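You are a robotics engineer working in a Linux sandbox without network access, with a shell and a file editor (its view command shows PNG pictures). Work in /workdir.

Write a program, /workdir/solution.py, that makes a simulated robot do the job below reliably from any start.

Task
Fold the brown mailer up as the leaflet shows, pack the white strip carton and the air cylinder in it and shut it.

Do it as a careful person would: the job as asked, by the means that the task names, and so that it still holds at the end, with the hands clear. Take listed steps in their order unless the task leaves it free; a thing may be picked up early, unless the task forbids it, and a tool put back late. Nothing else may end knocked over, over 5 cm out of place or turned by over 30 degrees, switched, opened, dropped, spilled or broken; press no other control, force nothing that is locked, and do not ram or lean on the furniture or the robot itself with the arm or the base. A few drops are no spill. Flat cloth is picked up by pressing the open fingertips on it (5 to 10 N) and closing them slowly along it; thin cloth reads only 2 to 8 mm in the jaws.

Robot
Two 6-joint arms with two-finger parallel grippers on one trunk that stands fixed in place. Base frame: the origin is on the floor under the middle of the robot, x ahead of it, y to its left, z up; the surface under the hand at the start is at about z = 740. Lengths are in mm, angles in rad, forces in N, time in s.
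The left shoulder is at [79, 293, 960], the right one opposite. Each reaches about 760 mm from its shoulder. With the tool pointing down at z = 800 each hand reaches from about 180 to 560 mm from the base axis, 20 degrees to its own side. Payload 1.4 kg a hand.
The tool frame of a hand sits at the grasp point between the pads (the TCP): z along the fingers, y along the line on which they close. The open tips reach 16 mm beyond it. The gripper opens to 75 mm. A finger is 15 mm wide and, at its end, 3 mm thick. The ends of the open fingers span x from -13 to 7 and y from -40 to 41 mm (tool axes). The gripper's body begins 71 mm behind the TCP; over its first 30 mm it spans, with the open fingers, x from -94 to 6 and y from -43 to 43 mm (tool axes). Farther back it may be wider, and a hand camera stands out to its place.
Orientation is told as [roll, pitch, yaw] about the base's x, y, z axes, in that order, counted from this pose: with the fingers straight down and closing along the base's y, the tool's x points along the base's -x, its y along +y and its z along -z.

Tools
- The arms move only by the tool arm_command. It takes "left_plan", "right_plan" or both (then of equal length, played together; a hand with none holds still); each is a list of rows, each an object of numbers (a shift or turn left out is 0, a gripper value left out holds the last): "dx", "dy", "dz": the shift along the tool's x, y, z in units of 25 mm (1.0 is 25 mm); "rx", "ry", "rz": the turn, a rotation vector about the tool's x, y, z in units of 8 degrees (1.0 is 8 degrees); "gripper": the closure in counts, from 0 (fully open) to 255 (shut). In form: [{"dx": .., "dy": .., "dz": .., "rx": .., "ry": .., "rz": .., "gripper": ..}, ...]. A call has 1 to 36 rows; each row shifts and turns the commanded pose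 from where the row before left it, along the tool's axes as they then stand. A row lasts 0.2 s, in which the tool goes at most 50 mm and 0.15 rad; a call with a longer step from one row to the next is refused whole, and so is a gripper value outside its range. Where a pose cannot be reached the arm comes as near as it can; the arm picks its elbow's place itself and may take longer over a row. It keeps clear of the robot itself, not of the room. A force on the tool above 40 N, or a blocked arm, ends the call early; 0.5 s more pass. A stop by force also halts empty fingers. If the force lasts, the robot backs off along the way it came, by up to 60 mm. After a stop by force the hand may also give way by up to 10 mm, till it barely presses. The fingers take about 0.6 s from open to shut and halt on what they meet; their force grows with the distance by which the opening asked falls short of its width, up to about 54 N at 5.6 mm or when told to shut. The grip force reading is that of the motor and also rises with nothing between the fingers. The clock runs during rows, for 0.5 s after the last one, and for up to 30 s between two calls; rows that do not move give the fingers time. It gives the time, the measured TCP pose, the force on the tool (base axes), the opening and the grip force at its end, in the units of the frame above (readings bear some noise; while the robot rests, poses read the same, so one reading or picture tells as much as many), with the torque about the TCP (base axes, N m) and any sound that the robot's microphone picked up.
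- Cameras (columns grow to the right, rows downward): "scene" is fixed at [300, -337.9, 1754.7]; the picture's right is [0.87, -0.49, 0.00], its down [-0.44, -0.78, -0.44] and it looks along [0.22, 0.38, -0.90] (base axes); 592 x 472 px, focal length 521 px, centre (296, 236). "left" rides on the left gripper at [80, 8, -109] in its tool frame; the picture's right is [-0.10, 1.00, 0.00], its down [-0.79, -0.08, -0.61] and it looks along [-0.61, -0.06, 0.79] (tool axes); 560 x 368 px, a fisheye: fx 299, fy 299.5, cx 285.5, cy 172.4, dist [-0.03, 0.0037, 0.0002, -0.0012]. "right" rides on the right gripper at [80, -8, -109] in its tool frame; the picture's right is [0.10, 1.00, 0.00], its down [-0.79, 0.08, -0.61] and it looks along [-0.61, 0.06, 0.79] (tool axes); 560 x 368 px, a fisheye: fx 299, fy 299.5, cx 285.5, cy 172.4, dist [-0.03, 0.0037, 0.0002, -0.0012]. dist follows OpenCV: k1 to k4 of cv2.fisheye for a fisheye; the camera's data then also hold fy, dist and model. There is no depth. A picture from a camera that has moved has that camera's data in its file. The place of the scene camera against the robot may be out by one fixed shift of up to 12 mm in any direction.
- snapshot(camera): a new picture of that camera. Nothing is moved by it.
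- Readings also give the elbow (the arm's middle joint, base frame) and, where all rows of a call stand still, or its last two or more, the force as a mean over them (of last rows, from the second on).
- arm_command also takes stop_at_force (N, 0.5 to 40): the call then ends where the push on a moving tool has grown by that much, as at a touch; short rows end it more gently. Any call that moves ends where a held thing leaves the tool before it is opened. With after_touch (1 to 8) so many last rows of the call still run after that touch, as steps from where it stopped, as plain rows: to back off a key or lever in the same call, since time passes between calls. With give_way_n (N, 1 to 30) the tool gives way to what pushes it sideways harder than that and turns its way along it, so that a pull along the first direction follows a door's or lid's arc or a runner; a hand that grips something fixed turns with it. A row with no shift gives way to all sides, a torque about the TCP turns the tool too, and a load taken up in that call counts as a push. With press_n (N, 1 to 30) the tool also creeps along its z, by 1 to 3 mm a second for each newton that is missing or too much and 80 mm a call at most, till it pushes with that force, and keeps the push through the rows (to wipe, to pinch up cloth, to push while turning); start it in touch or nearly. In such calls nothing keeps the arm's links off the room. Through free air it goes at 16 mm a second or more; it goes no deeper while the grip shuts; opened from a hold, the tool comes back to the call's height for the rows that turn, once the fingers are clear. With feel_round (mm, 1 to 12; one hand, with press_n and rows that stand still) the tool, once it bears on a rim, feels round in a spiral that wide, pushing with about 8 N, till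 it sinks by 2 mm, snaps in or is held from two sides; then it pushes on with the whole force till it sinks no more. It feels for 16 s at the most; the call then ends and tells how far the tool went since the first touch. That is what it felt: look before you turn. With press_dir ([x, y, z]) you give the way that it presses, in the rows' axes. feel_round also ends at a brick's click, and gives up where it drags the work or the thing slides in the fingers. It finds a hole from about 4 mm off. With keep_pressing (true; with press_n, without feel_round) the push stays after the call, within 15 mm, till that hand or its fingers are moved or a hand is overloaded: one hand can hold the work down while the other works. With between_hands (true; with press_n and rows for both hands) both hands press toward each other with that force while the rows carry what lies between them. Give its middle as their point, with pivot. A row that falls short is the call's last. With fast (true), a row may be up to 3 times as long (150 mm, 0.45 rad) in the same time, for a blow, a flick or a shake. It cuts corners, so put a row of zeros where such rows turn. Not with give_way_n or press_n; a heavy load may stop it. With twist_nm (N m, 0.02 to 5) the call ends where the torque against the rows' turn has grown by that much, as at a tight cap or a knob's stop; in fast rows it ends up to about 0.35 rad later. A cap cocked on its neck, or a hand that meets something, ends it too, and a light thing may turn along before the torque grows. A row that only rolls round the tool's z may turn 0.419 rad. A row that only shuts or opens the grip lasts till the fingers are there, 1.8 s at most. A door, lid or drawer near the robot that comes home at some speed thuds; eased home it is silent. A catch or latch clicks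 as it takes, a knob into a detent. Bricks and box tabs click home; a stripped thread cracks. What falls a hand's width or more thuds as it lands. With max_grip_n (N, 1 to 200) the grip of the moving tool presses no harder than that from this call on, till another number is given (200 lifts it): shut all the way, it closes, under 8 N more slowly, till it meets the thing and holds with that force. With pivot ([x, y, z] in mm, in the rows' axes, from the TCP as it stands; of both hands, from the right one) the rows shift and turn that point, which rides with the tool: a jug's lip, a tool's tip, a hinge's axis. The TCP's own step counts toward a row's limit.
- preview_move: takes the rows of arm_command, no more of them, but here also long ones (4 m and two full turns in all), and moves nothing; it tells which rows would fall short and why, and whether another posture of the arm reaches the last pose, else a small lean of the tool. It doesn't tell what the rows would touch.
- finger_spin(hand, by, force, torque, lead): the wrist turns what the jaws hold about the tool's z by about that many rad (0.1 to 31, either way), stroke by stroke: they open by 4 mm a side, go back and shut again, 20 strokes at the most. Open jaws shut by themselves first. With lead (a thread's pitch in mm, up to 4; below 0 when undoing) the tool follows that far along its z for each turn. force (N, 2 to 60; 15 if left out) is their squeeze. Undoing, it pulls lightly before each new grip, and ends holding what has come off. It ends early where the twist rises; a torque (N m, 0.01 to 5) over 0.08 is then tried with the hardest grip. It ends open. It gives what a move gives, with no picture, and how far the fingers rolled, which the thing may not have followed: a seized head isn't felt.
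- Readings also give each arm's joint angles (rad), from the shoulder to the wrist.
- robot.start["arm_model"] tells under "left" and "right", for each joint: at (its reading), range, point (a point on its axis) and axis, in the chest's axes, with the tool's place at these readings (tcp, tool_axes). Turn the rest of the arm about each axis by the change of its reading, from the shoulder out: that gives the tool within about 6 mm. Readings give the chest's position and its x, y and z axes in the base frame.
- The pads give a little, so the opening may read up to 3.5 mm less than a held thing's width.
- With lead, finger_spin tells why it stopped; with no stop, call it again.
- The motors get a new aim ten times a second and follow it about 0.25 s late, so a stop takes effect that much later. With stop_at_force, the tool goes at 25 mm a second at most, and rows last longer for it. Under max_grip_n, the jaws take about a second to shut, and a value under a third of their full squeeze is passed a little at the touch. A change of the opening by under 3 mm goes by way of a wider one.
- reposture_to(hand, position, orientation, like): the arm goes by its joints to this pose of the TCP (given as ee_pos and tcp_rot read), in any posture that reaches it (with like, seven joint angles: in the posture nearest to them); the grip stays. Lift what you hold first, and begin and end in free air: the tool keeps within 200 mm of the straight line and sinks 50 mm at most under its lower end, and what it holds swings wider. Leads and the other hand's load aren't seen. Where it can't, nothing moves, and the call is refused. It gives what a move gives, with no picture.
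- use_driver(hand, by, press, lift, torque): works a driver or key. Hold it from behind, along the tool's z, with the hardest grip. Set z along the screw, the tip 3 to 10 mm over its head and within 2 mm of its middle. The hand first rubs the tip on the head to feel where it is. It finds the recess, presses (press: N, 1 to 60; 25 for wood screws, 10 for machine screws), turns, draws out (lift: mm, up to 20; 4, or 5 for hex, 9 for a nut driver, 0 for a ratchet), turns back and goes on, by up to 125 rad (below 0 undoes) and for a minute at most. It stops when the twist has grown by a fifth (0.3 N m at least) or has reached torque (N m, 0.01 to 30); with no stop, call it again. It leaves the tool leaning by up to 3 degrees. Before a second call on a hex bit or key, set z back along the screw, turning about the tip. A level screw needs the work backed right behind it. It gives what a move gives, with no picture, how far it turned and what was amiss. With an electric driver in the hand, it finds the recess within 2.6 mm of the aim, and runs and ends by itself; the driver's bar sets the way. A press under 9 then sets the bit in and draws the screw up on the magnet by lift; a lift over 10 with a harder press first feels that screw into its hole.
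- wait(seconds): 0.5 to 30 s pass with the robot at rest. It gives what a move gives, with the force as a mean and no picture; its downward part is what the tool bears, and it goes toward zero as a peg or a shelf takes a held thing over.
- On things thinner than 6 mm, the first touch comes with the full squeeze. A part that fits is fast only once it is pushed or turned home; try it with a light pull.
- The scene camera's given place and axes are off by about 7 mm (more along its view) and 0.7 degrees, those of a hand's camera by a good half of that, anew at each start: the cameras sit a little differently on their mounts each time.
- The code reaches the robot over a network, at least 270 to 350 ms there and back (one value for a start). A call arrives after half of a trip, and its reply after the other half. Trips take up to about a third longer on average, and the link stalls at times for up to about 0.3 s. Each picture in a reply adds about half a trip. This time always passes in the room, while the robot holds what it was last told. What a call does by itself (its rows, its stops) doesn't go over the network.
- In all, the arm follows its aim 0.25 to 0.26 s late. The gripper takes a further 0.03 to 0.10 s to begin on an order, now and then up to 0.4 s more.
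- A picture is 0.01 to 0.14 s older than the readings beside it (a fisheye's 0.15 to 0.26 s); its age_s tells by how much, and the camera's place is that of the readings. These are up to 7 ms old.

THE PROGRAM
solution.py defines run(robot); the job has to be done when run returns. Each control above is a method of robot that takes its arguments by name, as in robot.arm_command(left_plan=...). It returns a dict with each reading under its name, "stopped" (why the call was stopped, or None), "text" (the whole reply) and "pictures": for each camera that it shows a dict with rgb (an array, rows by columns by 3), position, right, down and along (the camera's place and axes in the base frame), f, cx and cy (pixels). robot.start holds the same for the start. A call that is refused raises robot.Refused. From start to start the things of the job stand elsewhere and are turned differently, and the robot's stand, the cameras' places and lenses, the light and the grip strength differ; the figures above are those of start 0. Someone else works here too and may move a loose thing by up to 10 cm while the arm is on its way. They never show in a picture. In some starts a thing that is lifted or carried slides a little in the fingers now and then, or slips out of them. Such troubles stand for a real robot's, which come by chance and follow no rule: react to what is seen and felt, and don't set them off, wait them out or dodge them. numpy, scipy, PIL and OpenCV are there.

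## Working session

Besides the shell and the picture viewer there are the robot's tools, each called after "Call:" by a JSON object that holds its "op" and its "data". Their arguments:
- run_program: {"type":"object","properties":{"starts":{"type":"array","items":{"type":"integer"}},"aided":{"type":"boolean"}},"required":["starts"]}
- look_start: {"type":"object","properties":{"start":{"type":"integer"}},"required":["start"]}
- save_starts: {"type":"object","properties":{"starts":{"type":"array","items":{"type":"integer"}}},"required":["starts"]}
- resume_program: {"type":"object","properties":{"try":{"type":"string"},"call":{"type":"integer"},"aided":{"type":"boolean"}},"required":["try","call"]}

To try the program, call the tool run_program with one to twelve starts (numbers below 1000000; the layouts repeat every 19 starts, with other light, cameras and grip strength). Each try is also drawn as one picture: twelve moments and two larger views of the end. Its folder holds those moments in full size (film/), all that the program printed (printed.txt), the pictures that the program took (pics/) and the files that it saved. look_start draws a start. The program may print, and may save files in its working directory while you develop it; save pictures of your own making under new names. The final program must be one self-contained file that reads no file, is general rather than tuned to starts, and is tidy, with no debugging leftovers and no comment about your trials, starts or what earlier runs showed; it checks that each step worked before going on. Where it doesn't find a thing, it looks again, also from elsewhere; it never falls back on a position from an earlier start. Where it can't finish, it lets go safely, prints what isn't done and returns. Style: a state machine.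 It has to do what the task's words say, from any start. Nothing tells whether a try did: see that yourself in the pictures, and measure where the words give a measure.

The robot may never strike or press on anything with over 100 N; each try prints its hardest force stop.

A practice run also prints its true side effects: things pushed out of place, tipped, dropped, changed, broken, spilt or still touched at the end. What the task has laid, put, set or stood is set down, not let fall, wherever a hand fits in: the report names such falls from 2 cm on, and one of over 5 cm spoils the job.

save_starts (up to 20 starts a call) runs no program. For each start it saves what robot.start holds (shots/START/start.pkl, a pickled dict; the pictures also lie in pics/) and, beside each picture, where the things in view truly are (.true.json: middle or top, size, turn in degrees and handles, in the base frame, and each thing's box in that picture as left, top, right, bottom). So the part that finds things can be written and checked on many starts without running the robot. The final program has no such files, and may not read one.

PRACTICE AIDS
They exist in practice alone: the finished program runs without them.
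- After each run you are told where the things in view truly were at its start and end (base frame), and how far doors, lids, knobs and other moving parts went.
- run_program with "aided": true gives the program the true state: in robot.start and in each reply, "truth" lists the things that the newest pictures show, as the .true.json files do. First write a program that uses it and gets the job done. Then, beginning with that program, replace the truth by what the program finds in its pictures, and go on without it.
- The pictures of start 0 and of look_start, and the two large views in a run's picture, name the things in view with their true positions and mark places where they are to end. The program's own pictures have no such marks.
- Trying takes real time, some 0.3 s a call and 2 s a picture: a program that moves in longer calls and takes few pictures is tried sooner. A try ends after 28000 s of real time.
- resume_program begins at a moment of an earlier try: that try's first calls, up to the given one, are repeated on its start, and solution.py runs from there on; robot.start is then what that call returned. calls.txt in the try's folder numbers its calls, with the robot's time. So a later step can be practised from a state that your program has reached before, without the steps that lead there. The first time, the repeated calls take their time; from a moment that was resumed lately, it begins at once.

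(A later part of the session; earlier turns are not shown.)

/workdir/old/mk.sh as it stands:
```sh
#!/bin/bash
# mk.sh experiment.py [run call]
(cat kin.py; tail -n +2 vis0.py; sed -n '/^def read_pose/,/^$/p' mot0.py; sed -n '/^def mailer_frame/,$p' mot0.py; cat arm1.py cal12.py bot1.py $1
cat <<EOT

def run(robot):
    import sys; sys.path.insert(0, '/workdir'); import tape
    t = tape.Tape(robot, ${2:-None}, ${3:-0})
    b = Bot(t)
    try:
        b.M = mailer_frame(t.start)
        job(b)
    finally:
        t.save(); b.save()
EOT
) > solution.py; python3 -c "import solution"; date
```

```bash
cd /workdir; wc -l src/*.py; cat mk.sh; ls runs | tail -15
```

```text
   147 src/a_geo.py
   299 src/b_arm.py
    35 src/c_box.py
   337 src/d_see.py
    96 src/dev.py
   973 src/e_job.py
  1887 total
#!/bin/bash
# mk.sh FIRST LAST [run call]   (- for none)
q() { [ "$1" = "-" ] && echo None || echo "'$1'"; }
(cat src/[a-y]_*.py | sed 's/#% //'; cat src/dev.py; [ -f src/over.py ] && cat src/over.py
echo "FIRST=$(q "$1"); LAST=$(q "$2"); RESUME=${3:+('$3',$4)}${3:+ or }None") > solution.py; python3 -c "import solution"; date
060_start90
060_start92
060_start93
061_start100
061_start101
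061_start103
061_start105
061_start106
061_start108
061_start110
061_start111
061_start112
061_start113
061_start98
061_start99
```

```bash
cd /workdir; cat src/e_job.py | head -520
```

```text
# ---------------------------------------------------------------- the job

SIDEWAYS = (340, -55, 90)      # where the mailer lies while its front and back walls are raised
STRAIGHT = (374, 15, 0)         # and where it stands from then on
COLUMN = 102                   # how far the blank keeps from the robot's axis
WORK_AREA = [(100, -130), (300, -315), (465, -315), (570, -265), (590, 0), (570, 285), (470, 345), (325, 345), (100, 130)]
PARKS = {'carton': (555, -300), 'cylinder': (535, 340)}
ASIDE = {'left': Way((300, 410, 1045), aim(0, 22), width=OPEN), 'right': Way((230, -540, 1045), aim(-40, 22), width=OPEN)}
BESIDE = Way((-45, 200, 130), lean(20, 0, 15))
SIDE_VIEW = Way((-20, 200, 110), lean(50, -90), width=OPEN)
BY_FLAP = Way((15, 200, 225), lean(40, 80, 15), width=50)
SWINGS = {'left': (0, 30, 60, -30), 'right': (0, -30, 30, 60)}      # how far an arm may swing from there
OVER_LID = [Way((-25, 170, 110), lean(25), width=0), Way((-40, 170, 215), lean(10, 0, 20)), Way((-20, 120, 258), lean(10, 0, 35)), Way((10, 0, 258), lean(20, 0, 35))]
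# Where each item is set down in the mailer, and how far forward it may end. It is set down aslant, for the wrist to clear the lid.
PACKING = {'carton': (pose((8, 0, CARD + 4), ry(-10) @ rz(90)), 1), 'cylinder': (pose((-18, 0, CARD + 1.5), ry(-5) @ rz(90)), -48)}
WEDGE = 28                     # how far from the flap's crease a jaw bears on the lid
WEDGE_FLAP = 113               # the flap's angle from which on it stays between the jaws
WEDGE_TILT = 115               # the lid's angle at which that hand is upright
SKID = 6                       # how far the mailer slides back while its flap is bent
MATCH = .72                    # how well an item's print has to be matched
FIT = .7                       # and how much of the mailer's outline
CLEARLY = 70                   # how many more pixels a less likely outcome has to explain
PINCH = 0.3                    # the opening to ask for on card
VISITS = 10                    # how often a state is entered at most
STATES = ['survey', 'clear_table', 'turn_blank', 'crease_back', 'crease_front', 'back_wall', 'front_wall', 'turn_back',
          'ears right', 'ears left', 'square', 'crease_side left', 'roll_side left', 'crease_side right', 'roll_side right',
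          'pack carton', 'pack cylinder', 'wing left', 'wing right', 'tuck', 'shut']
Fit = collections.namedtuple('Fit', 'overlap share box angles')
Hold = collections.namedtuple('Hold', 'cost grip end goal')
FRONT, BACK, SIDE = (59, 121.5), (59, 122, 237, 293), (103.4, 166.4, 173.2, 234.7)


def on_wall(x, hinge, angle, r, R, push=0, off=3, **rest):
    """The fingertip on the outside of a wall that stands at that angle on the crease y = hinge."""
    along = np.array([0, cosd(angle), sind(angle)])
    out = np.array([0, sind(angle), -cosd(angle)])
    return Way((x, hinge, CARD / 2) + r * along + off * out, R, push=-push * out, **rest)


def on_panel(name, point, angles, R, push=0, off=3, **rest):
    """The fingertip on the outside of a panel, at a point that is told as the blank lies flat."""
    T = panel_poses(angles)[name]
    return Way(apply(T, (*point, -off)), R, push=push * T[:3, 2], **rest)


def by_edge(x, creases, angles, deep=18, tilt=0, pull=0, down=0, width=PINCH):
    """The jaws on the free edge of a strip of panels; its creases and, last, its edge lie flat at the given y."""
    P, turned = np.array([x, creases[0], CARD / 2]), 0
    for angle, length in zip(angles, np.diff(creases)):
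        turned += angle
        along = np.array([0, cosd(turned), sind(turned)])
        P = P + length * along
    return Way(P - deep * along, lean(90 - turned, 0, tilt), push=pull * along + (0, 0, -down), width=width)


def cheapest(option):
    return option[0]


def over(grip):
    """The way above a grip from which the hand's camera sees the whole item."""
    return grip.but(P=(45 * np.sign(grip.R[0, 0]) - 85 * grip.R[0, 2], -100 * grip.R[1, 2], 100), width=OPEN)

def footprint(name, margin=0):
    return [(x, y, 0) for x, y in band(-ITEMS[name][0] / 2 - margin, ITEMS[name][0] / 2 + margin, ITEMS[name][1] / 2 + margin)]


def course(start, goal, share, count):
    """Poses of the flat blank along a share of its way to the goal, which bends round the robot's column."""
    stops = [blend(start, goal, s) for s in np.linspace(0, share, count)]
    short = [max(0, COLUMN - np.hypot(*apply(T, OUTLINE_POINT)[:, :2].T).min()) for T in stops]
    return [pose((min(x, 12 * k), 0, 0)) @ T for k, (x, T) in enumerate(zip(short, stops))]


class Floor:
    """A map of the table, in cells of 4 mm."""

    POINTS = np.dstack([*np.meshgrid(np.arange(0, 800, 4.), np.arange(-600, 600, 4.)), np.full((300, 200), TABLE)])

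    @staticmethod
    def cells(*polygons):
        mask = np.zeros((300, 200), np.uint8)
        for P in polygons:
            cv2.fillPoly(mask, [((np.array(P)[:, :2] + (0, 600)) / 4).round().astype(np.int32)], 1)
        return mask > 0


class Job:
    def __init__(self, robot):
        self.arms = Arms(robot)
        self.eyes = Eyes(self.arms)
        self.box, self.angles, self.items, self.outcomes = np.eye(4), {}, {}, [{}]

    def work(self):
        """Runs the states. After trouble the hands let go, the mailer is looked at anew and the state is tried again."""
        state, visits, upset = 'survey', collections.Counter(), False
        while state != 'done' and visits[state] < VISITS:
            visits[state] += 1
            try:
                if upset:
                    self.let_go()
                    if state != 'survey':
                        self.outcomes.reverse()
                        self.see(shift=20, turn=8)
                state, upset = self.step(state), False
            except (Trouble, self.arms.robot.Refused) as trouble:
                print(f'{state}: {trouble}')
                upset = True
        try:
            self.stand_aside() if state == 'done' else self.let_go()
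        except (Trouble, self.arms.robot.Refused) as trouble:
            print(f'The hands may not be clear: {trouble}')
        print('The mailer is packed and shut.' if state == 'done' else 'Not done: ' + ', '.join(STATES[STATES.index(state):]))

    def step(self, state):
        name, *what = state.split()
        return getattr(self, name)(*what)

    @property
    def frame(self):
        """The mailer's frame, turned by quarters to lie about as the robot's does."""
        return self.box @ pose(R=rz(-90 * round(yaw_of(self.box) / 90)))

    def move(self, paths, **how):
        """Takes hands through ways that are given for the left hand in the working frame."""
        self.arms.go({h: [w.sided(h).moved(self.frame) for w in ways] for h, ways in paths.items()}, **how)

    def press(self, hand, way, force=16, drag=0):
        self.arms.press(hand, way.but(push=(0, drag, -force)).sided(hand).moved(self.frame))

    def firmly(self, hand, ways, axes=(1, 1, 1), more=(0, 0, 0), **how):
        """Takes a hand through ways one by one, and makes up for how far it is held back along the axes.

        Gives what it adds to the ways by then, and how far the hand still is from the last one.
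        """
        for way in ways:
            self.move({hand: [way.shifted(*more)]}, **how)
            short = self.arms.lag(hand) @ self.frame[:3, :3] * (1, SIGN[hand], 1) - more
            more = np.clip(more + .7 * short * axes, -20, 20)
        return more, short

    def here(self, hand):
        return self.arms.way[hand].moved(inv(self.frame)).sided(hand)

    def expect(self, *outcomes):
        """Notes the angles at which a step may leave the creases, the hoped-for ones first. They may also stay as they are."""
        self.outcomes = [*outcomes, {}]

    def fit(self, view, angles, loose, shift, turn):
        """Fits the mailer to a view. Its angles are known, but for the loose ones, which may be off by so many degrees."""
        names = list(PANELS)[1:] + ['tilt']
        sigma = np.array([loose.get(n, 1.5 * (n in PANELS)) for n in names])
        mean = np.array([angles.get(n, 0) for n in names])
        flat = lambda u: self.box @ pose((shift * u[0], shift * u[1], 0), rz(turn * u[2]))
        state = lambda u: (flat(u) @ about((59, 0, 0), (0, 1, 0), mean[-1] + sigma[-1] * u[-1]), dict(zip(names, mean + sigma * u[3:])))
        u, covariance, share = settle([view], state, 3 + len(names))
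        box, found = state(u)
        #% self.arms.robot.compare(flat(u), {n: found[n] for n in loose}, share, (view.card * view.cover(box, found)).sum())
        return Fit((view.card * view.cover(box, found)).sum(), share, flat(u), {**angles, **{n: found[n] for n in loose}})

    def judge(self, view, shift, turn, scale):
        """The best fit among the outcomes. Later ones, and angles in between, have to explain the view clearly better."""
        loose = {n: scale * max(6, abs(angle - self.angles.get(n, 0)) / 3) for outcome in self.outcomes for n, angle in outcome.items()}
        if scale > 1:
            loose = {**dict.fromkeys(self.angles, 4 * scale), **loose}
        better = lambda a, b: b if b.overlap > a.overlap + CLEARLY else a
        fit = lambda angles, loose: self.fit(view, {**self.angles, **angles}, loose, scale * shift, scale * turn)
        best = functools.reduce(better, [fit(outcome, {}) for outcome in self.outcomes])
        return better(best, fit(best.angles, loose)) if loose else best

    def see(self, shift=10, turn=3):
        """Looks at the mailer. In doubt, looks again with the arms away and allows for more."""
        view = self.eyes.look('scene')
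        fit = view.shown(self.box, {**self.angles, **self.outcomes[0]}) > .45 and self.judge(view, shift, turn, 1)
        if not fit or fit.share < FIT:
            for view in self.overviews():
                fits = (self.judge(view, shift, turn, scale) for scale in (1, 2, 4))
                fit = next((fit for fit in fits if fit.share > FIT), None) or self.judge(view, shift, turn, 1)
                if fit.share > FIT - .12:
                    break
            else:
                raise Trouble('the mailer does not look as it should')
        self.angles, self.outcomes = fit.angles, [{}]
        self.moved_to(fit.box)

    def moved_to(self, box):
        """Notes the mailer's new pose. What lies in it has gone along."""
        self.items.update({name: box @ inv(self.box) @ place for name, place in self.items.items() if self.inside(name)})
        self.box = box

    def overviews(self):
        """Pictures of the scene camera with the arms swung to ever other places, first to where they hide least."""
        self.stand_aside()
        swing = lambda h, deg: about(self.arms.model[h].root[:3, 3], (0, 0, 1), deg)
        balls = {h: np.array(self.eyes.limbs(h)) for h in HANDS}
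        shade = lambda h, deg: self.eyes.shade(np.c_[apply(swing(h, deg), balls[h][:, :3]), balls[h][:, 3]]) + abs(deg) / 1000
        for degs in zip(*[sorted(SWINGS[h], key=functools.partial(shade, h)) for h in HANDS]):
            arcs = {h: [ASIDE[h].moved(swing(h, s * deg)) for s in (0, .5, 1)] for h, deg in zip(HANDS, degs) if deg}
            if arcs:
                self.arms.go(arcs, rest=1)
            view = self.eyes.look('scene')
            if arcs:
                self.arms.go({h: arc[::-1] for h, arc in arcs.items()})
            yield view

    def let_go(self):
        """Opens jaws that may hold the card, backs the hands out along their fingers and stands aside."""
        for h in HANDS:
            way = self.arms.way[h].by_tip().but(width=OPEN * (self.arms.width(h) > 1))
            back = way.but(P=way.P - 45 * way.R[:, 2])
            if way.P[2] < TABLE + 240:
                self.arms.go({h: [way, back if self.arms.reaches(h, back) else way]}, step=12, max_grip_n=200)
        self.stand_aside()
        self.arms.anchor()

    def stand_aside(self):
        """Takes the hands up over the lid, and then out of the scene camera's view of the table."""
        for h in HANDS:
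            way = self.arms.way[h].by_tip()
            if gap(way.T, ASIDE[h].T)[0] > 30:
                x, y, z = way.P
                straight = [way.but(P=(x, y, top)) for top in np.arange(TABLE + 260, z, -30)]
                tilted = [way.but(P=(max(x, 300), y, max(z, TABLE + 260)), R=ry(-tilt) @ way.R) for tilt in (0, 15, 30)]
                first = next((up for up in straight if self.arms.reaches(h, up)), way)
                self.arms.go({h: [first, next((up for up in tilted if self.arms.reaches(h, up)), first)]})
                self.arms.travel(h, ASIDE[h])

    def viewpoint(self, hand, R, taken):
        """A way, far from those taken, from which the hand's camera sees much of the flat blank."""
        def worth(way):
            P = apply(inv(way.T @ self.arms.model[hand].lens) @ self.box, OUTLINE_POINT)
            pixels = np.abs(lens(self.arms.robot.start['pictures'][hand], P) - (280, 160))
            seen = (pixels < (250, 140)).all(1) & (np.linalg.norm(P, axis=1) < 450)
            return seen.sum() + .2 * min([np.linalg.norm(way.P - other.P) for other in taken] + [150])
        ways = [Way(P, R).sided(hand) for P in itertools.product(range(280, 461, 45), range(-100, 261, 45), (815, 880))]
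        return next(way for way in sorted(ways, key=worth, reverse=True) if self.arms.reaches(hand, way, 20))

    def survey(self):
        """Finds the blank and, by views of it, the errors of the arms and the cameras."""
        for scene in self.overviews():
            box = scene.find_blank()
            if box is not None:
                break
        else:
            raise Trouble('the blank was not found')
        self.box, shots = box, []
        for h in HANDS:
            ways = []
            for stance in ((0, -90, 30), (0, -55, 0), (50, -10, 0), (55, 0, 25), (15, 0, 25), (10, 55, 0), (0, 0, 0)):
                ways.append(self.viewpoint(h, lean(*stance), ways))
                self.arms.travel(h, ways[-1], rest=2)
                view = self.eyes.look(h)
                shots.append((h, self.arms.joints(h), view))
            self.arms.travel(h, ASIDE[h])
        box = self.eyes.calibrate(box, scene, shots)
        if box is None:
            raise Trouble('the views of the blank do not agree')
        self.box = box
        #% self.arms.robot.gauge(self)
        return 'clear_table'

    def find(self, name):
        """Looks for an item all over the table: with the scene camera and the arms out of its way, then with the hand's camera."""
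        for view in self.overviews():
            self.eyes.note_room(view.bare() | ndimage.binary_dilation(view.cover(self.box, self.angles), iterations=4))
            value, place = view.find_item(name, (450, 200 * SIGN[ITEM_HAND[name]]), 400)
            #% self.arms.robot.compare_item(name, value, place)
            if value > MATCH:
                break
        else:
            place = self.scan(name)
        self.items[name] = place
        self.eyes.note_room(ndimage.binary_dilation(view.fill([view.pixels(apply(place, footprint(name, 22)))]), iterations=4))
< truncated lines 274-281 >
...ace = self.look_at(name, way.P + 130 * unit(-way.R[:, 0] * (1, 1, 0)), 220)
            if place is not None:
                return place
        raise Trouble(f'the {name} was not found')

    def fits(self, way):
        """Whether a hand stays clear of the mailer's side walls and its lid, once they stand."""
        x, y, z = apply(inv(self.box) @ way.T, np.vstack([HAND_EDGES, HAND_CORNERS])).T
        walls = (np.abs(x) < 65) & (np.abs(np.abs(y) - 100) < 12) & (z < 74)
        lid = (x > 55) & (np.abs(y) < 150) & (z < 240)
        return 'left outer' not in self.angles or not (walls | lid).any()

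    def corners(self, name):
        """An item's corners in the mailer's frame."""
        return apply(inv(self.box) @ self.items[name], footprint(name))

    def inside(self, name):
        return bool((np.abs(self.corners(name)[:, :2] - (5, 0)) < (70, 104)).all())

    def holds(self, name, goals):
        """The easiest grip on an item (in its own frame), with the hand's way at one of the goals, which are (cost, pose) each.

        A hand that is rolled to one side reaches farther that way. The item then settles square between the jaws.
        """
        hand, place, (length, width, _) = ITEM_HAND[name], self.items[name], ITEMS[name]
        shifts, side = (length / 2 - 22) * np.linspace(-1, 1, 5), math.degrees(math.asin(11 / width))
        free = lambda *ways: all(self.fits(way) and self.arms.reaches(hand, way, 23, .72) for way in ways)
        risk = lambda grip: sum(self.eyes.risk(way.moved(place)) for way in (grip, grip.shifted(z=45).toward(over(grip), .5)))
        takes = [(abs(shift) + abs(tilt) + 40 * abs(k) + risk(rolled), square, rolled)
                 for heading, shift, tilt, k in itertools.product((0, 180), shifts, (0, 15, -15, 30, -30, 42), (0, 1, -1))
                 for square in [Way((shift, 0, 7), aim(heading, tilt))] for rolled in [square.but(R=rx(k * side) @ square.R)]]
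        best = Hold(math.inf, None, None, None)
        for cost, square, rolled in sorted(takes, key=cheapest):
            if cost < best.cost and free(rolled.moved(place), over(rolled).moved(place)):
                holds = [Hold(cost + more + self.eyes.risk(end), rolled, end, goal) for more, goal in goals if cost + more < best.cost
                         for turn in (0, 180) for end in [square.moved(goal @ pose(R=rz(turn)))]]
                best = next((hold for hold in sorted(holds, key=cheapest) if hold.cost < best.cost and free(hold.end, hold.end.shifted(z=85))), best)
        return best

    def look_at(self, name, near, reach, level=0):
        """An item's pose as its hand's camera sees it near a point, or None."""
        value, place = self.eyes.look(ITEM_HAND[name]).find_item(name, near, reach, level)
        #% self.arms.robot.compare_item(name, value, place)
        return place if value > MATCH - .07 * (level > 0) else None

    def pick(self, name, goals):
        """Takes an item so that it can be set down at one of the goals. Gives the hand's ways at both places, and that goal."""
        hand, width = ITEM_HAND[name], ITEMS[name][1]
        for attempt in range(6):
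            place = self.items[name]
            _, grip, end, goal = self.holds(name, goals)
            if grip is None:
                raise Trouble(f'the {name} lies out of reach')
            self.arms.travel(hand, over(grip).moved(place), rest=1)
            seen = self.look_at(name, place[:3, 3], 110)
            if seen is not None:
                self.items[name] = seen @ pose(R=rz(180 * (abs(yaw_of(inv(place) @ seen)) > 90)))
                if gap(place, self.items[name])[0] > 20 or gap(place, self.items[name])[1] > .17:
                    continue
            elif attempt % 3 < 2:
                self.find(name)
                continue
            start, wide = grip.moved(self.items[name]), width + 14 if self.inside(name) else width + 22 if abs(grip.R[1, 2]) > .1 else OPEN
            self.arms.go({hand: [start.but(width=wide).shifted(0, 0, 45), start]}, step=22, rest=1)
            self.arms.go({hand: [start.but(width=0)]}, rest=3, max_grip_n=30)
            if abs(self.arms.width(hand) - width) < 6:
                return start, end, goal
            self.arms.go({hand: [start.but(width=wide)]}, rest=2, max_grip_n=200)
            self.arms.go({hand: [start.shifted(z=85)]})
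            self.find(name)
        raise Trouble(f'the {name} could not be picked up')

    def set_down(self, name, way, room):
        """Lowers a held item the last bit, opens the jaws by `room` and lifts the hand."""
        hand = ITEM_HAND[name]
        self.arms.go({hand: [way.but(push=(0, 0, -2))]}, step=8, rest=1)
        self.arms.go({hand: [way.but(width=min(ITEMS[name][1] + room, OPEN))]}, rest=2, max_grip_n=200)
        self.arms.go({hand: [way.shifted(z=30), way.shifted(z=95)]}, step=20)

    def carrying_height(self, name, start, stop):
        """How high the held item goes between two ways: low, in case it slips, where it and the hand pass over bare table alone."""
        half = self.arms.halfway(ITEM_HAND[name], start, stop)
        ways = [a.toward(b, s) for a, b in ((start, half), (half, stop)) for s in np.linspace(0, 1, 8)]
        swept = Floor.cells(*[apply(way.T @ inv(start.T) @ self.items[name], footprint(name, 8)) for way in ways])
        mailer = Floor.cells(apply(self.box, [(x, y, 0) for x, y in band(-75, 75, 115)]))
        bare = self.eyes.clear(Floor.POINTS[swept]).mean() > .99 and not (swept & mailer).any()
        return next((z for z in (35, 60) if bare and max(self.eyes.risk(way.shifted(z=z - 10)) for way in ways) < 10), 95)

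    def transfer(self, name, goals, via=None):
        """Picks an item up and sets it down at one of the goals. Into the mailer it goes from the point via, over the side wall."""
        hand = ITEM_HAND[name]
        for _ in range(6):
            start, end, goal = self.pick(name, goals)
            stop = end if via is None else end.but(P=(*via[:2], end.P[2]))
            low = self.carrying_height(name, start, stop)
            high = low if via is None else 85
            try:
                self.arms.go({hand: [start.shifted(z=low)]}, step=30, keep=True)
                self.arms.travel(hand, stop.shifted(z=low), keep=True)
                self.arms.go({hand: [stop.shifted(z=high), end.shifted(z=high), end.shifted(z=14)]}, step=25, keep=True)
                if self.arms.width(hand) > ITEMS[name][1] - 6:
                    self.items[name] = goal
                    return self.set_down(name, end, 30 if via is None else 8)
            except Slip:
                pass
            except Trouble:
                if abs(self.arms.width(hand) - ITEMS[name][1]) < 6:
                    self.arms.go({hand: [self.arms.way[hand].but(P=(*self.arms.way[hand].P[:2], start.P[2] + 85))]})
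                    self.arms.travel(hand, start.shifted(z=85))
                    self.set_down(name, start, 30)
                raise
            self.find(name)
            self.arms.anchor()
        raise Trouble(f'the {name} keeps slipping out of the jaws')

    def clear_table(self):
        """Moves the items out of the room that the work needs, to bare parts of the table."""
        stops = course(self.box, on_table(*SIDEWAYS), 1, 25)
        panels = [np.c_[outline, np.zeros(len(outline))] for _, _, _, outline in PANELS.values()]
        needed = Floor.cells(WORK_AREA) | ndimage.binary_dilation(Floor.cells(*[apply(T, P) for T in stops for P in panels]), iterations=5)
        for name in ITEMS:
            self.find(name)
        for name in ITEMS:
            if (needed & Floor.cells(apply(self.items[name], footprint(name)))).any():
                self.transfer(name, self.parking(name, needed))
        return 'turn_blank'

    def parking(self, name, needed):
        """Places for an item outside the needed cells from which its hand can easily take it again, as (cost, pose)."""
        hand, options = ITEM_HAND[name], []
        for x, y, yaw in itertools.product(range(-300, 136, 15), range(-135, 136, 15), (0, 25, -25, 50, -50, 90)):
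            spot = on_table(*np.add(PARKS[name], (x, y)), yaw)
            if not (needed & Floor.cells(apply(spot, footprint(name, 6)))).any() and self.eyes.clear(Floor.POINTS[Floor.cells(apply(spot, footprint(name, 20)))]).mean() > .99:
                options.append((math.hypot(x, y) / 2 + abs(yaw) / 4 + self.eyes.risk(Way((0, 0, 7), aim(0, 20)).moved(spot)), spot))
        handy = lambda spot: any(self.arms.reaches(hand, Way((0, 0, 7), aim(0, tilt)).moved(spot), 23, .8) for tilt in (0, 15, 30, 42))
        return list(itertools.islice((option for option in sorted(options, key=cheapest) if handy(option[1])), 150))

    def drag(self, goal):
        """Slides the flat blank toward the goal under two fingertips, set far apart on small panels."""
        spots = [(x, s * y, CARD) for x, y in ((-90, 127), (0, 135), (90, 127), (185, 115), (265, 0), (-90, 0)) for s in (1, -1)]
        for share in (1, .7, .5, .3):
            stops = course(self.box, goal, share, 7)
            tracks = [np.array([apply(T, spot) for T in stops]) for spot in spots]
            handy = {h: [t for t in tracks if t[:, 0].min() > 268 and self.arms.span(h, t).max() < 530] for h in HANDS}
            pairs = [((a - b)[:, 1].min(), a, b) for a in handy['left'] for b in handy['right']]
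            apart, *pair = max(pairs, key=lambda p: p[0], default=(0,))
            if apart > 190:
                break
        else:
            raise Trouble('the blank lies out of reach')
        ways = {h: [Way(P, self.arms.stance(h, P), push=2.5 * unit(v + 1e-6) + (0, 0, -4.5), width=0)
                    for P, v in zip(track, np.gradient(track, axis=0))] for h, track in zip(HANDS, pair)}
        both = lambda k, *legs: {h: [ways[h][k].shifted(z=z).but(push=(0, 0, -f)) for z, f in legs] for h in HANDS}
        self.arms.go(both(0, (45, 0), (10, 0)))
        self.arms.go(both(0, (0, 0), (0, 4.5)), step=6)
        self.arms.go(ways, step=16, turn=.08)
        self.arms.go(both(-1, (0, 4), (0, 0), (10, 0), (45, 0)), step=15)
        self.arms.go({h: [Way((330, 270, TABLE + 130), aim(), width=0).sided(h)] for h in HANDS})
        self.box = stops[-1]

    def turn_blank(self):
        x, y, yaw = SIDEWAYS
        left = yaw - yaw_of(self.box)
        if abs(left) < 5 and np.hypot(*(self.box[:2, 3] - (x, y))) < 12:
            self.arms.anchor()
            return 'crease_back'
        stages = max(1, math.ceil(abs(left) / 62))
        goal = blend(self.box, on_table(x, y, yaw), 1 / stages)
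        self.drag(blend(self.box, goal, 1.15))
        self.see(shift=20, turn=8)
        return 'turn_blank'

    def pinch(self, hand, grip, wide=50):
        """Shuts the jaws, which stand round a card, and tells whether they hold it."""
        self.move({hand: [grip.but(width=wide)]}, step=10)
        self.move({hand: [grip]}, rest=1)
        if self.arms.width(hand) > 1.2:
            return True
        self.move({hand: [grip.but(width=wide)]})
        return False

    def scoop(self, hand, y, z, grip):
        """Slides one jaw, at the height z, under a raised edge at y and takes the edge. Tells whether that worked."""
        low = lambda dy, dz: Way((grip.P[0], y + dy, z + dz), lean(54), (0, 28, 16), width=56)
        self.move({hand: [low(18, 12), low(10, 0)]}, step=20)
        self.move({hand: [low(-15, 0)]}, step=7)
        #@ **self.arms.later
        if abs(self.frame[:3, 1] @ self.arms.lag(hand)) < 9 and self.pinch(hand, grip, 56):
            return True
        self.move({hand: [low(20, 16)]})
        return False

    def take_edge(self, hand, names, creases, lifted, grip):
        """Takes the free edge of a strip of panels between the jaws, which end at the grip.

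        If the strip lies flat, a fingertip is pressed against the edge, rolled in under it and lifts it till the creases stand at
        the angles `lifted`. The edge then stays far enough off the table for a jaw to go under it.
        """
        x, y = grip.P[0], creases[-1]
        edge = lambda deep, **how: by_edge(x, creases, [self.angles.get(name, 0) for name in names], deep, **how)
        height = edge(0).P[2]
        if height > 55:
            self.move({hand: [edge(-35, width=50).shifted(z=30), edge(-25, width=50)]})
            if self.pinch(hand, edge(20)):
                return
            raise Trouble('a raised edge was missed')
        self.move({hand: [Way((x, y + 15, 95), lean(14, 6), width=0)]})
        if height > 12 and self.scoop(hand, y, 4, grip):
            return
        pry = lambda dy, z, out, heading, tilt, *push: Way((x, y + dy, z), lean(out, heading, tilt), (6.5, -3, 16), (0, *push), 0)
        arc = [by_edge(x, creases, s * np.array(lifted), deep=14).P for s in (.7, 1)]
        for _ in range(3):
            self.move({hand: [pry(14, 40, 14, 6, 0, 0, 0), pry(11, 14, 14, 6, 0, 0, 0)]})
            self.move({hand: [pry(7, 0, 14, 6, 0, 0, -2), pry(0, 0, 14, 6, 0, -5, -2)]}, step=4)
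            self.move({hand: [pry(0, 0, 14, 6, 0, -8, -1), pry(0, 5, 14, 6, -8, -8, 0), pry(0, 10, 14, 6, -25, -8, 0), pry(0, 11, 16, -15, -25, -8, 0),
                              pry(-1, 18, 38, -15, -25, -4, 0), pry(-3, 32, 54, -15, -22, -3, 0)]}, step=4)
            self.move({hand: [pry(-15, 42, 58, -10, -15, -1, 0), *[pry(P[1] - y, P[2], 56, -3, -5, 0, 0) for P in arc]]}, step=9, turn=.1)
            self.move({hand: [pry(arc[0][1] - y, arc[0][2], 56, 0, 0, 0, 0), pry(15, 45, 46, 0, 0, 0, 0)]}, step=20)
            if self.scoop(hand, y, 4, grip):
                return
        raise Trouble('an edge of the blank could not be lifted')

    def pin_from_front(self):
        """Pins the base with the right hand, which comes from above in case the blank has tipped onto its lid."""
        hold = Way((-15, 20, CARD), lean(52), (0, 3, 16), width=0)
        if not self.arms.presses('right'):
            self.move({'right': [hold.but(P=(-15, 130, 135), R=lean(35)), hold.but(P=(-15, 35, 115), R=lean(28))]})
            self.move({'right': [hold.but(P=(-15, 22, 35), R=lean(35)), hold.shifted(z=14)]}, step=18, rest=1)
            self.press('right', hold)

    def crease_back(self):
        """Raises the back wall by the lid's far edge, to give it a first bend."""
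        arc = lambda *angles, **how: by_edge(0, BACK, angles, **how)
        self.expect({'back': 26, 'lid': 7, 'tilt': 0}, {'back': 26, 'lid': 7, 'tilt': 25})
        self.pin_from_front()
        #@ later=dict(back=9, lid=10, flap=9)
        self.take_edge('left', ('back', 'lid', 'flap'), BACK, (29, 13, 4), arc(12, 4, 2))
        #@ back=80, lid=2, flap=0
        self.move({'left': [*[arc(a, b, 0, pull=3) for a, b in ((18, 6), (28, 3), (40, 3), (53, 3), (66, 3)) if a > self.angles.get('back', 0)],
                            arc(82, 1, 0, pull=2)]}, step=12)
```

```bash
cd /workdir; sed -n 262,286p src/e_job.py; echo ......; sed -n 520,760p src/e_job.py
```

```text
    def find(self, name):
        """Looks for an item all over the table: with the scene camera and the arms out of its way, then with the hand's camera."""
        for view in self.overviews():
            self.eyes.note_room(view.bare() | ndimage.binary_dilation(view.cover(self.box, self.angles), iterations=4))
            value, place = view.find_item(name, (450, 200 * SIGN[ITEM_HAND[name]]), 400)
            #% self.arms.robot.compare_item(name, value, place)
            if value > MATCH:
                break
        else:
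            place = self.scan(name)
        self.items[name] = place
        self.eyes.note_room(ndimage.binary_dilation(view.fill([view.pixels(apply(place, footprint(name, 22)))]), iterations=4))

    def scan(self, name):
        """An item's pose, sought with its hand's camera from high over the table."""
        hand = ITEM_HAND[name]
        for x, y, heading in ((420, 330, 0), (400, 220, 55), (400, 60, 55), (420, 120, 0)):
            way = Way((x, y, TABLE + 265), aim(heading, 10), width=OPEN).sided(hand)
            self.arms.travel(hand, way, rest=1)
            place = self.look_at(name, way.P + 130 * unit(-way.R[:, 0] * (1, 1, 0)), 220)
            if place is not None:
                return place
        raise Trouble(f'the {name} was not found')

    def fits(self, way):
......
                            arc(82, 1, 0, pull=2)]}, step=12)
        #@ back=48, lid=0
        self.move({'left': [arc(66, 0, 0), arc(48, 0, 0)]}, step=20)
        self.check_pinch('left')
        self.angles.update(back=26, lid=7, tilt=0)
        return 'crease_front'

    def check_pinch(self, hand):
        if self.arms.width(hand) < 1.2:
            raise Trouble(f'the card is not in the {hand} hand')

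    def crease_front(self):
        """Tips the blank by its lid, so that the right hand can take the front wall and give it a first bend."""
        x, tip = -15, 26
        arc = lambda *angles, **how: by_edge(0, BACK, angles, **how)
        if not 1.2 < self.arms.width('left') < 6:
            return 'crease_back'
        self.expect({'front': 14}, {'front': 14, 'tilt': 25}, {'tilt': 25})
        self.move({'right': [Way((-15, 30, 20), lean(55)), Way((x, 140, 75), lean(50))]})
        #@ M=self.box @ about((59, 0, 0), (0, 1, 0), 13), later={}
        self.move({'left': [arc(32, 0, 0), arc(17, 0, 0)]}, step=12)
        if not self.scoop('right', 120, 14, by_edge(x, (-59, 121.5), [tip])):
            raise Trouble('the front wall was not caught')
        self.move({'left': [arc(17, 0, 0, width=50), arc(22, 0, 0, deep=-20, width=50).but(R=lean(60))]}, step=20)
        bend = lambda angle, **how: by_edge(x, FRONT, [angle], **how)
        #@ front=34
        self.move({'right': [bend(32), bend(45, down=2.5)]}, step=8)
        self.check_pinch('right')
        #@ front=19
        self.move({'right': [bend(30), bend(30, width=30), bend(30, deep=-20, width=30), Way((x, 145, 80), lean(45))]}, step=12)
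        self.pin_from_front()
        self.expect({'front': 14, 'back': 25})
        self.see(shift=15, turn=4)
        return 'back_wall'

    def back_wall(self):
        """Pushes the back wall far over and holds it there, so that it springs back to about upright."""
        x, start = -10, self.angles['back']
        if start > 72:
            return 'front_wall'
        self.expect({'back': 81, 'tilt': 0})
        push = lambda *steps: [on_wall(x, 59, a, 52, lean(out), f, width=0) for a, out, f in steps if a > start]
        ways = push((48, 72, 0), (60, 68, 1), (75, 60, 3), (88, 52, 5), (100, 45, 6), (115, 35, 7), (128, 25, 8), (140, 15, 12))
        self.pin_from_front()
        self.move({'left': [Way((25, 290, 150), lean(46), width=0), Way((25, 285, 85), lean(46)), Way((20, 245, 42), lean(58)),
                            Way((10, 205, 28), lean(70)), Way((x, 121, 27), lean(70))]})
        #@ back=140
        self.move({'left': ways}, step=8)
        self.arms.wait(8)
        #@ back=84
        self.move({'left': push((125, 25, 4), (105, 40, 2), (84, 50, 0)) + [Way((x, 90, 55), lean(50))]}, step=12)
        self.see()
        return 'back_wall'

    def front_wall(self):
        """The same for the front wall, while the left hand pins the base from over the lid."""
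        x, start = np.clip(314 - apply(self.frame, (0, -59, 0))[0], -32, 0), self.angles['front']
        if start > 72:
            return 'turn_back'
        self.expect({'front': 82})
        push = lambda *steps: [on_wall(x, 59, a, 51, lean(out, 0, tilt), f, width=0) for a, out, tilt, f in steps if a > start]
        under = lambda r, off: on_wall(x, 59, start, r, lean(54), off=off, width=0)
        hold = Way((x + 77, 10, CARD), lean(0, 0, 3), width=0)
        clear = [Way((-15, 30, 25), lean(50))] * self.arms.presses('right') + [Way((x, 145, 75), lean(50), width=0), Way((x, 142, 18), lean(56))]
        self.move({'left': OVER_LID + [Way((20, 0, 110), lean(0, 0, 10)), hold.shifted(z=14)], 'right': clear}, rest=1)
        self.press('left', hold, 22, -2)
        #@ front=30
        self.move({'right': [Way((x, 132, 4), lean(54), width=0), under(51, 8.5)]}, step=8)
        #@ front=140
        self.move({'right': push((25, 58, 0, 3), (48, 62, 0, 3.5), (70, 60, 8, 4), (90, 58, 12, 4.5), (110, 56, 12, 5.5), (126, 53, 12, 7), (140, 50, 12, 10))}, step=8, turn=.08)
        self.arms.wait(8)
        #@ front=84
        self.move({'right': push((125, 52, 12, 4), (105, 52, 10, 2), (84, 50, 8, 0)) + [Way((x, 105, 62), lean(45))]}, step=12)
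        self.move({'left': [hold, Way((35, 5, 130), lean(0, 0, 15)), *OVER_LID[:1:-1], Way((-60, 330, 200), lean(0, 0, 10))],
                   'right': [Way((-10, 140, 95), lean(25))]})
        self.see()
        self.arms.anchor()
        return 'front_wall'

    def slide(self, goal, heading=90):
        """Takes the mailer by its front wall and slides it to the goal."""
        slant = 90 - self.angles['front']
        grip = lambda box, width=PINCH: Way((-59 - 38 * sind(slant), 0, 38), ry(-slant) @ aim(heading), width=width).moved(box)
        self.arms.go({'right': [Way((-115, 0, 100), aim(min(heading, 0)), width=40).moved(self.box), grip(self.box, 40).shifted(z=55), grip(self.box, 40)]}, rest=1)
        self.arms.go({'right': [grip(self.box)]}, rest=1)
        self.check_pinch('right')
        #@ M=goal
        self.arms.go({'right': [grip(blend(self.box, goal, s)) for s in (.25, .5, .75, 1)]}, step=15, turn=.08)
        self.moved_to(goal)
        self.arms.go({'right': [grip(goal, 40)]}, rest=1)
        self.arms.go({'right': [grip(goal, 40).shifted(z=55), Way((-115, 0, 100), aim(0)).moved(goal)]})

    def turn_back(self):
        """Slides the mailer round till the lid is on the far side."""
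        goal = on_table(*STRAIGHT)
        if gap(self.box, goal)[0] < 12 and abs(yaw_of(self.box)) < 4:
            return 'ears right'
        self.angles['back'] = min(self.angles['back'], 77)
        if yaw_of(self.box) > 60:
            self.slide(blend(self.box, goal, .5), -90)
        else:
            self.slide(goal)
        self.see()
        return 'turn_back'

    def rise(self, *hands):
        """Takes hands out of the box and to their own sides."""
        paths = {}
        for h in hands:
            now = self.here(h).by_tip()
            paths[h] = [now, now.but(P=(now.P[0] - 25, now.P[1] + 12, 95)) if now.P[2] < 90 else now, BESIDE]
        if any(gap(path[0].T, BESIDE.T)[0] > 20 for path in paths.values()):
            self.move(paths)

    def review(self):
        """Ends a step: takes both hands off the mailer and looks at it."""
        self.rise(*HANDS)
        self.see()

    def ready(self, room=32):
        """Begins a step: brings the mailer back to its place if it has wandered, and both hands beside it."""
        x, y = self.box[:2, 3] - STRAIGHT[:2]
        if not (-14 < x < room and abs(y) < 28 and abs(yaw_of(self.box)) < 7) and self.angles.get('lid', 0) < 20:
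            self.stand_aside()
            self.slide(on_table(*STRAIGHT))
            self.review()
        self.rise(*HANDS)
        self.arms.anchor()

    def hold(self, hand, x=-14, z=CARD):
        """Pins the base to the table, through what lies on it up to the height z."""
        way = Way((x, 8 - z / 3, z), lean(23 - z / 5, 0, 22), (6.5, 3, 16), width=0)
        self.move({hand: [way.but(P=(-45, 150, 110)), way.but(P=(x - 26, 20, 95)), way.shifted(z=14)]})
        self.press(hand, way)

    def front_ear(self, hand):
        at = lambda a, out, heading, back, f, off=4: on_panel('left front ear', (-83, 142), {**self.angles, 'left front ear': a}, lean(out, heading, 0, back), f, off, width=0)
        first = at(0, 10, 68, 20, 0, 18)
        self.move({hand: [first.shifted(z=70), first]})
        #@ **{hand + ' front ear': 70}
        self.move({hand: [at(0, 10, 68, 20, 0), at(35, 15, 58, 18, 1), at(70, 25, 35, 16, 1.5)]}, step=9)
        #@ **{hand + ' front ear': 140}
        self.move({hand: [at(95, 32, 15, 18, 1.5), at(120, 38, 0, 18, 1.5), at(140, 42, 0, 16, 2)]}, step=9)
        self.arms.wait(7)
        #@ **{hand + ' front ear': 83}
        self.move({hand: [at(110, 40, 0, 18, 1), at(83, 40, 0, 18, 0, 10), at(83, 45, 0, 10, 0, 60).shifted(z=10)]}, step=15)

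    def back_ear(self, hand):
        at = lambda a, out, tilt, f, off=6: on_panel('left back ear', (86, 142), {**self.angles, 'left back ear': a}, lean(out, 0, tilt), f, off, width=0)
        first = at(0, 62, -8, 0, 20)
        self.move({hand: [first.shifted(-60, 50, 15), first.shifted(0, 45, 10), first]})
        #@ **{hand + ' back ear': 70}
        self.move({hand: [at(0, 62, -8, 0), at(35, 62, 0, 1), at(70, 62, 12, 2)]}, step=9)
        #@ **{hand + ' back ear': 140}
        self.move({hand: [at(95, 62, 24, 2.5), at(120, 60, 30, 3), at(148, 63, 32, 4.5)]}, step=9)
        self.arms.wait(7)
        #@ **{hand + ' back ear': 83}
        self.move({hand: [at(110, 60, 30, 1), at(83, 55, 20, 0, 12), at(83, 45, 15, 0, 60).shifted(-20, 0, 15)]}, step=15)

    def square(self):
        """Pushes the front and back walls, which have given way, upright again."""
        hand = 'left'
        if min(self.angles['back'], self.angles['front']) > 75:
            return 'crease_side left'
        self.ready(14)
        self.expect({'back': 81, 'front': 82})
        self.hold('right')
        back = lambda a, y, f=0, off=8: on_panel('back', (160, y), {'back': a}, lean(62, 0, -10), f, off, width=0)
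        #@ back=66
        self.move({hand: [back(66, 165, 0, 20).shifted(x=-50, z=-20), back(66, 165, 0, 16), back(66, 108, 0, 16)]}, step=20)
        #@ back=92
        self.move({hand: [back(93, 108, 1)]}, step=8, rest=2)
        #@ back=83
        self.move({hand: [back(78, 108), back(78, 170, 0, 12)]}, step=15)
        front = lambda a, y, f=0, off=4: on_panel('front', (-106, y), {'front': a}, lean(10, 62, 0, 20), f, off, width=0)
        #@ front=66
        self.move({hand: [Way((20, 180, 70), lean(40, 20, 0, 10)), front(66, 150, 0, 14).shifted(z=20), front(66, 70, 0, 14)]}, step=25)
        #@ front=92
        self.move({hand: [front(92, 70, 2)]}, step=8, rest=2)
        #@ front=83
        self.move({hand: [front(78, 70), front(78, 90, 0, 8).shifted(z=50)]}, step=15)
        self.review()
        return 'square'

    def ears(self, hand):
        front, back = f'{hand} front ear', f'{hand} back ear'
        if min(self.angles.get(front, 0), self.angles.get(back, 0)) > 60:
            return 'ears left' if hand == 'right' else 'square'
        self.ready(14)
        self.expect({front: 87, back: 82, 'back': 65, 'front': 72})
        self.hold(OTHER[hand])
        if self.angles.get(front, 0) <= 60:
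            self.front_ear(hand)
        if self.angles.get(back, 0) <= 60:
            self.back_ear(hand)
        self.review()
        return f'ears {hand}'

    def crease_side(self, hand):
        """Raises a side wall by its edge, then bends the inner wall against the outer one."""
        arc = lambda outer, bend, **how: by_edge(-6, SIDE, (outer, bend / 2, bend / 2), tilt=24, **how)
        names = [f'{hand} {part}' for part in ('outer', 'top', 'inner')]
        if self.angles.get(names[1], 0) + self.angles.get(names[2], 0) > 40:
            return f'roll_side {hand}'
        self.ready()
        self.expect(dict(zip(names, (20, 0, 61))), dict(zip(names, (20, 0, 5))))
        self.hold(OTHER[hand])
        #@ later={hand + ' outer': 12, hand + ' top': 9, hand + ' inner': 9}
        self.take_edge(hand, names, SIDE, (32, 8, 7), arc(24, 10))
        #@ **{hand + ' outer': 82, hand + ' top': 0, hand + ' inner': 0}
        self.move({hand: [arc(45, 6, pull=2), arc(65, 4, pull=2), arc(82, 2, pull=1)]}, step=10)
        self.arms.wait(2)
        #@ **{hand + ' outer': 25, hand + ' top': 20, hand + ' inner': 20}
        self.move({hand: [arc(55, 10), arc(25, 40, down=1.5)]}, step=10)
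        self.check_pinch(hand)
        self.rise(OTHER[hand])
        #@ **{hand + ' outer': 0, hand + ' top': 59, hand + ' inner': 59}
        self.move({hand: [arc(2, 65, down=2.5), arc(0, 90, down=3), arc(0, 118, down=3)]}, step=8)
        self.arms.wait(4)
        #@ **{hand + ' outer': 35, hand + ' top': 36, hand + ' inner': 36}
        self.move({hand: [arc(15, 90, down=1), arc(35, 72)]}, step=10)
        #@ **{hand + ' outer': 42}
        self.move({hand: [arc(38, 72, width=45), arc(42, 66, deep=-25, width=45), Way((-20, 215, 150), lean(15, 0, 18))]}, step=15)
        self.review()
        return f'crease_side {hand}'

    def roll_side(self, hand):
        """One jaw stands the outer wall up, the other leads the inner wall over, and the palm presses its tabs home."""
        x, r = 20, 36
        names = [f'{hand} {part}' for part in ('outer', 'top', 'inner')]
        start = self.angles[names[0]]
        if start > 78:
            return 'crease_side right' if hand == 'left' else 'pack carton'
        def lead(outer, bend, out, tilt, inward=0, down=0, width=None, off=2):
            angles = {'left outer': outer, 'left top': bend * bend / 400, 'left inner': bend - bend * bend / 400}
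            way = on_panel('left inner', (x, SIDE[2] + r), angles, lean(out, 0, tilt), 0, off)
            width = width or (SIDE[0] + 2 - way.P[1]) / cosd(out)
            return way.but(at=(0, -width / 2, 16), push=(0, -inward, -down), width=width)
        self.ready()
        self.expect({**dict(zip(names, (90, 79, 100))), **dict.fromkeys((f'{hand} front ear', f'{hand} back ear'), 90), 'back': 84, 'front': 84},
                    dict(zip(names, (52, 37, 73))))
```

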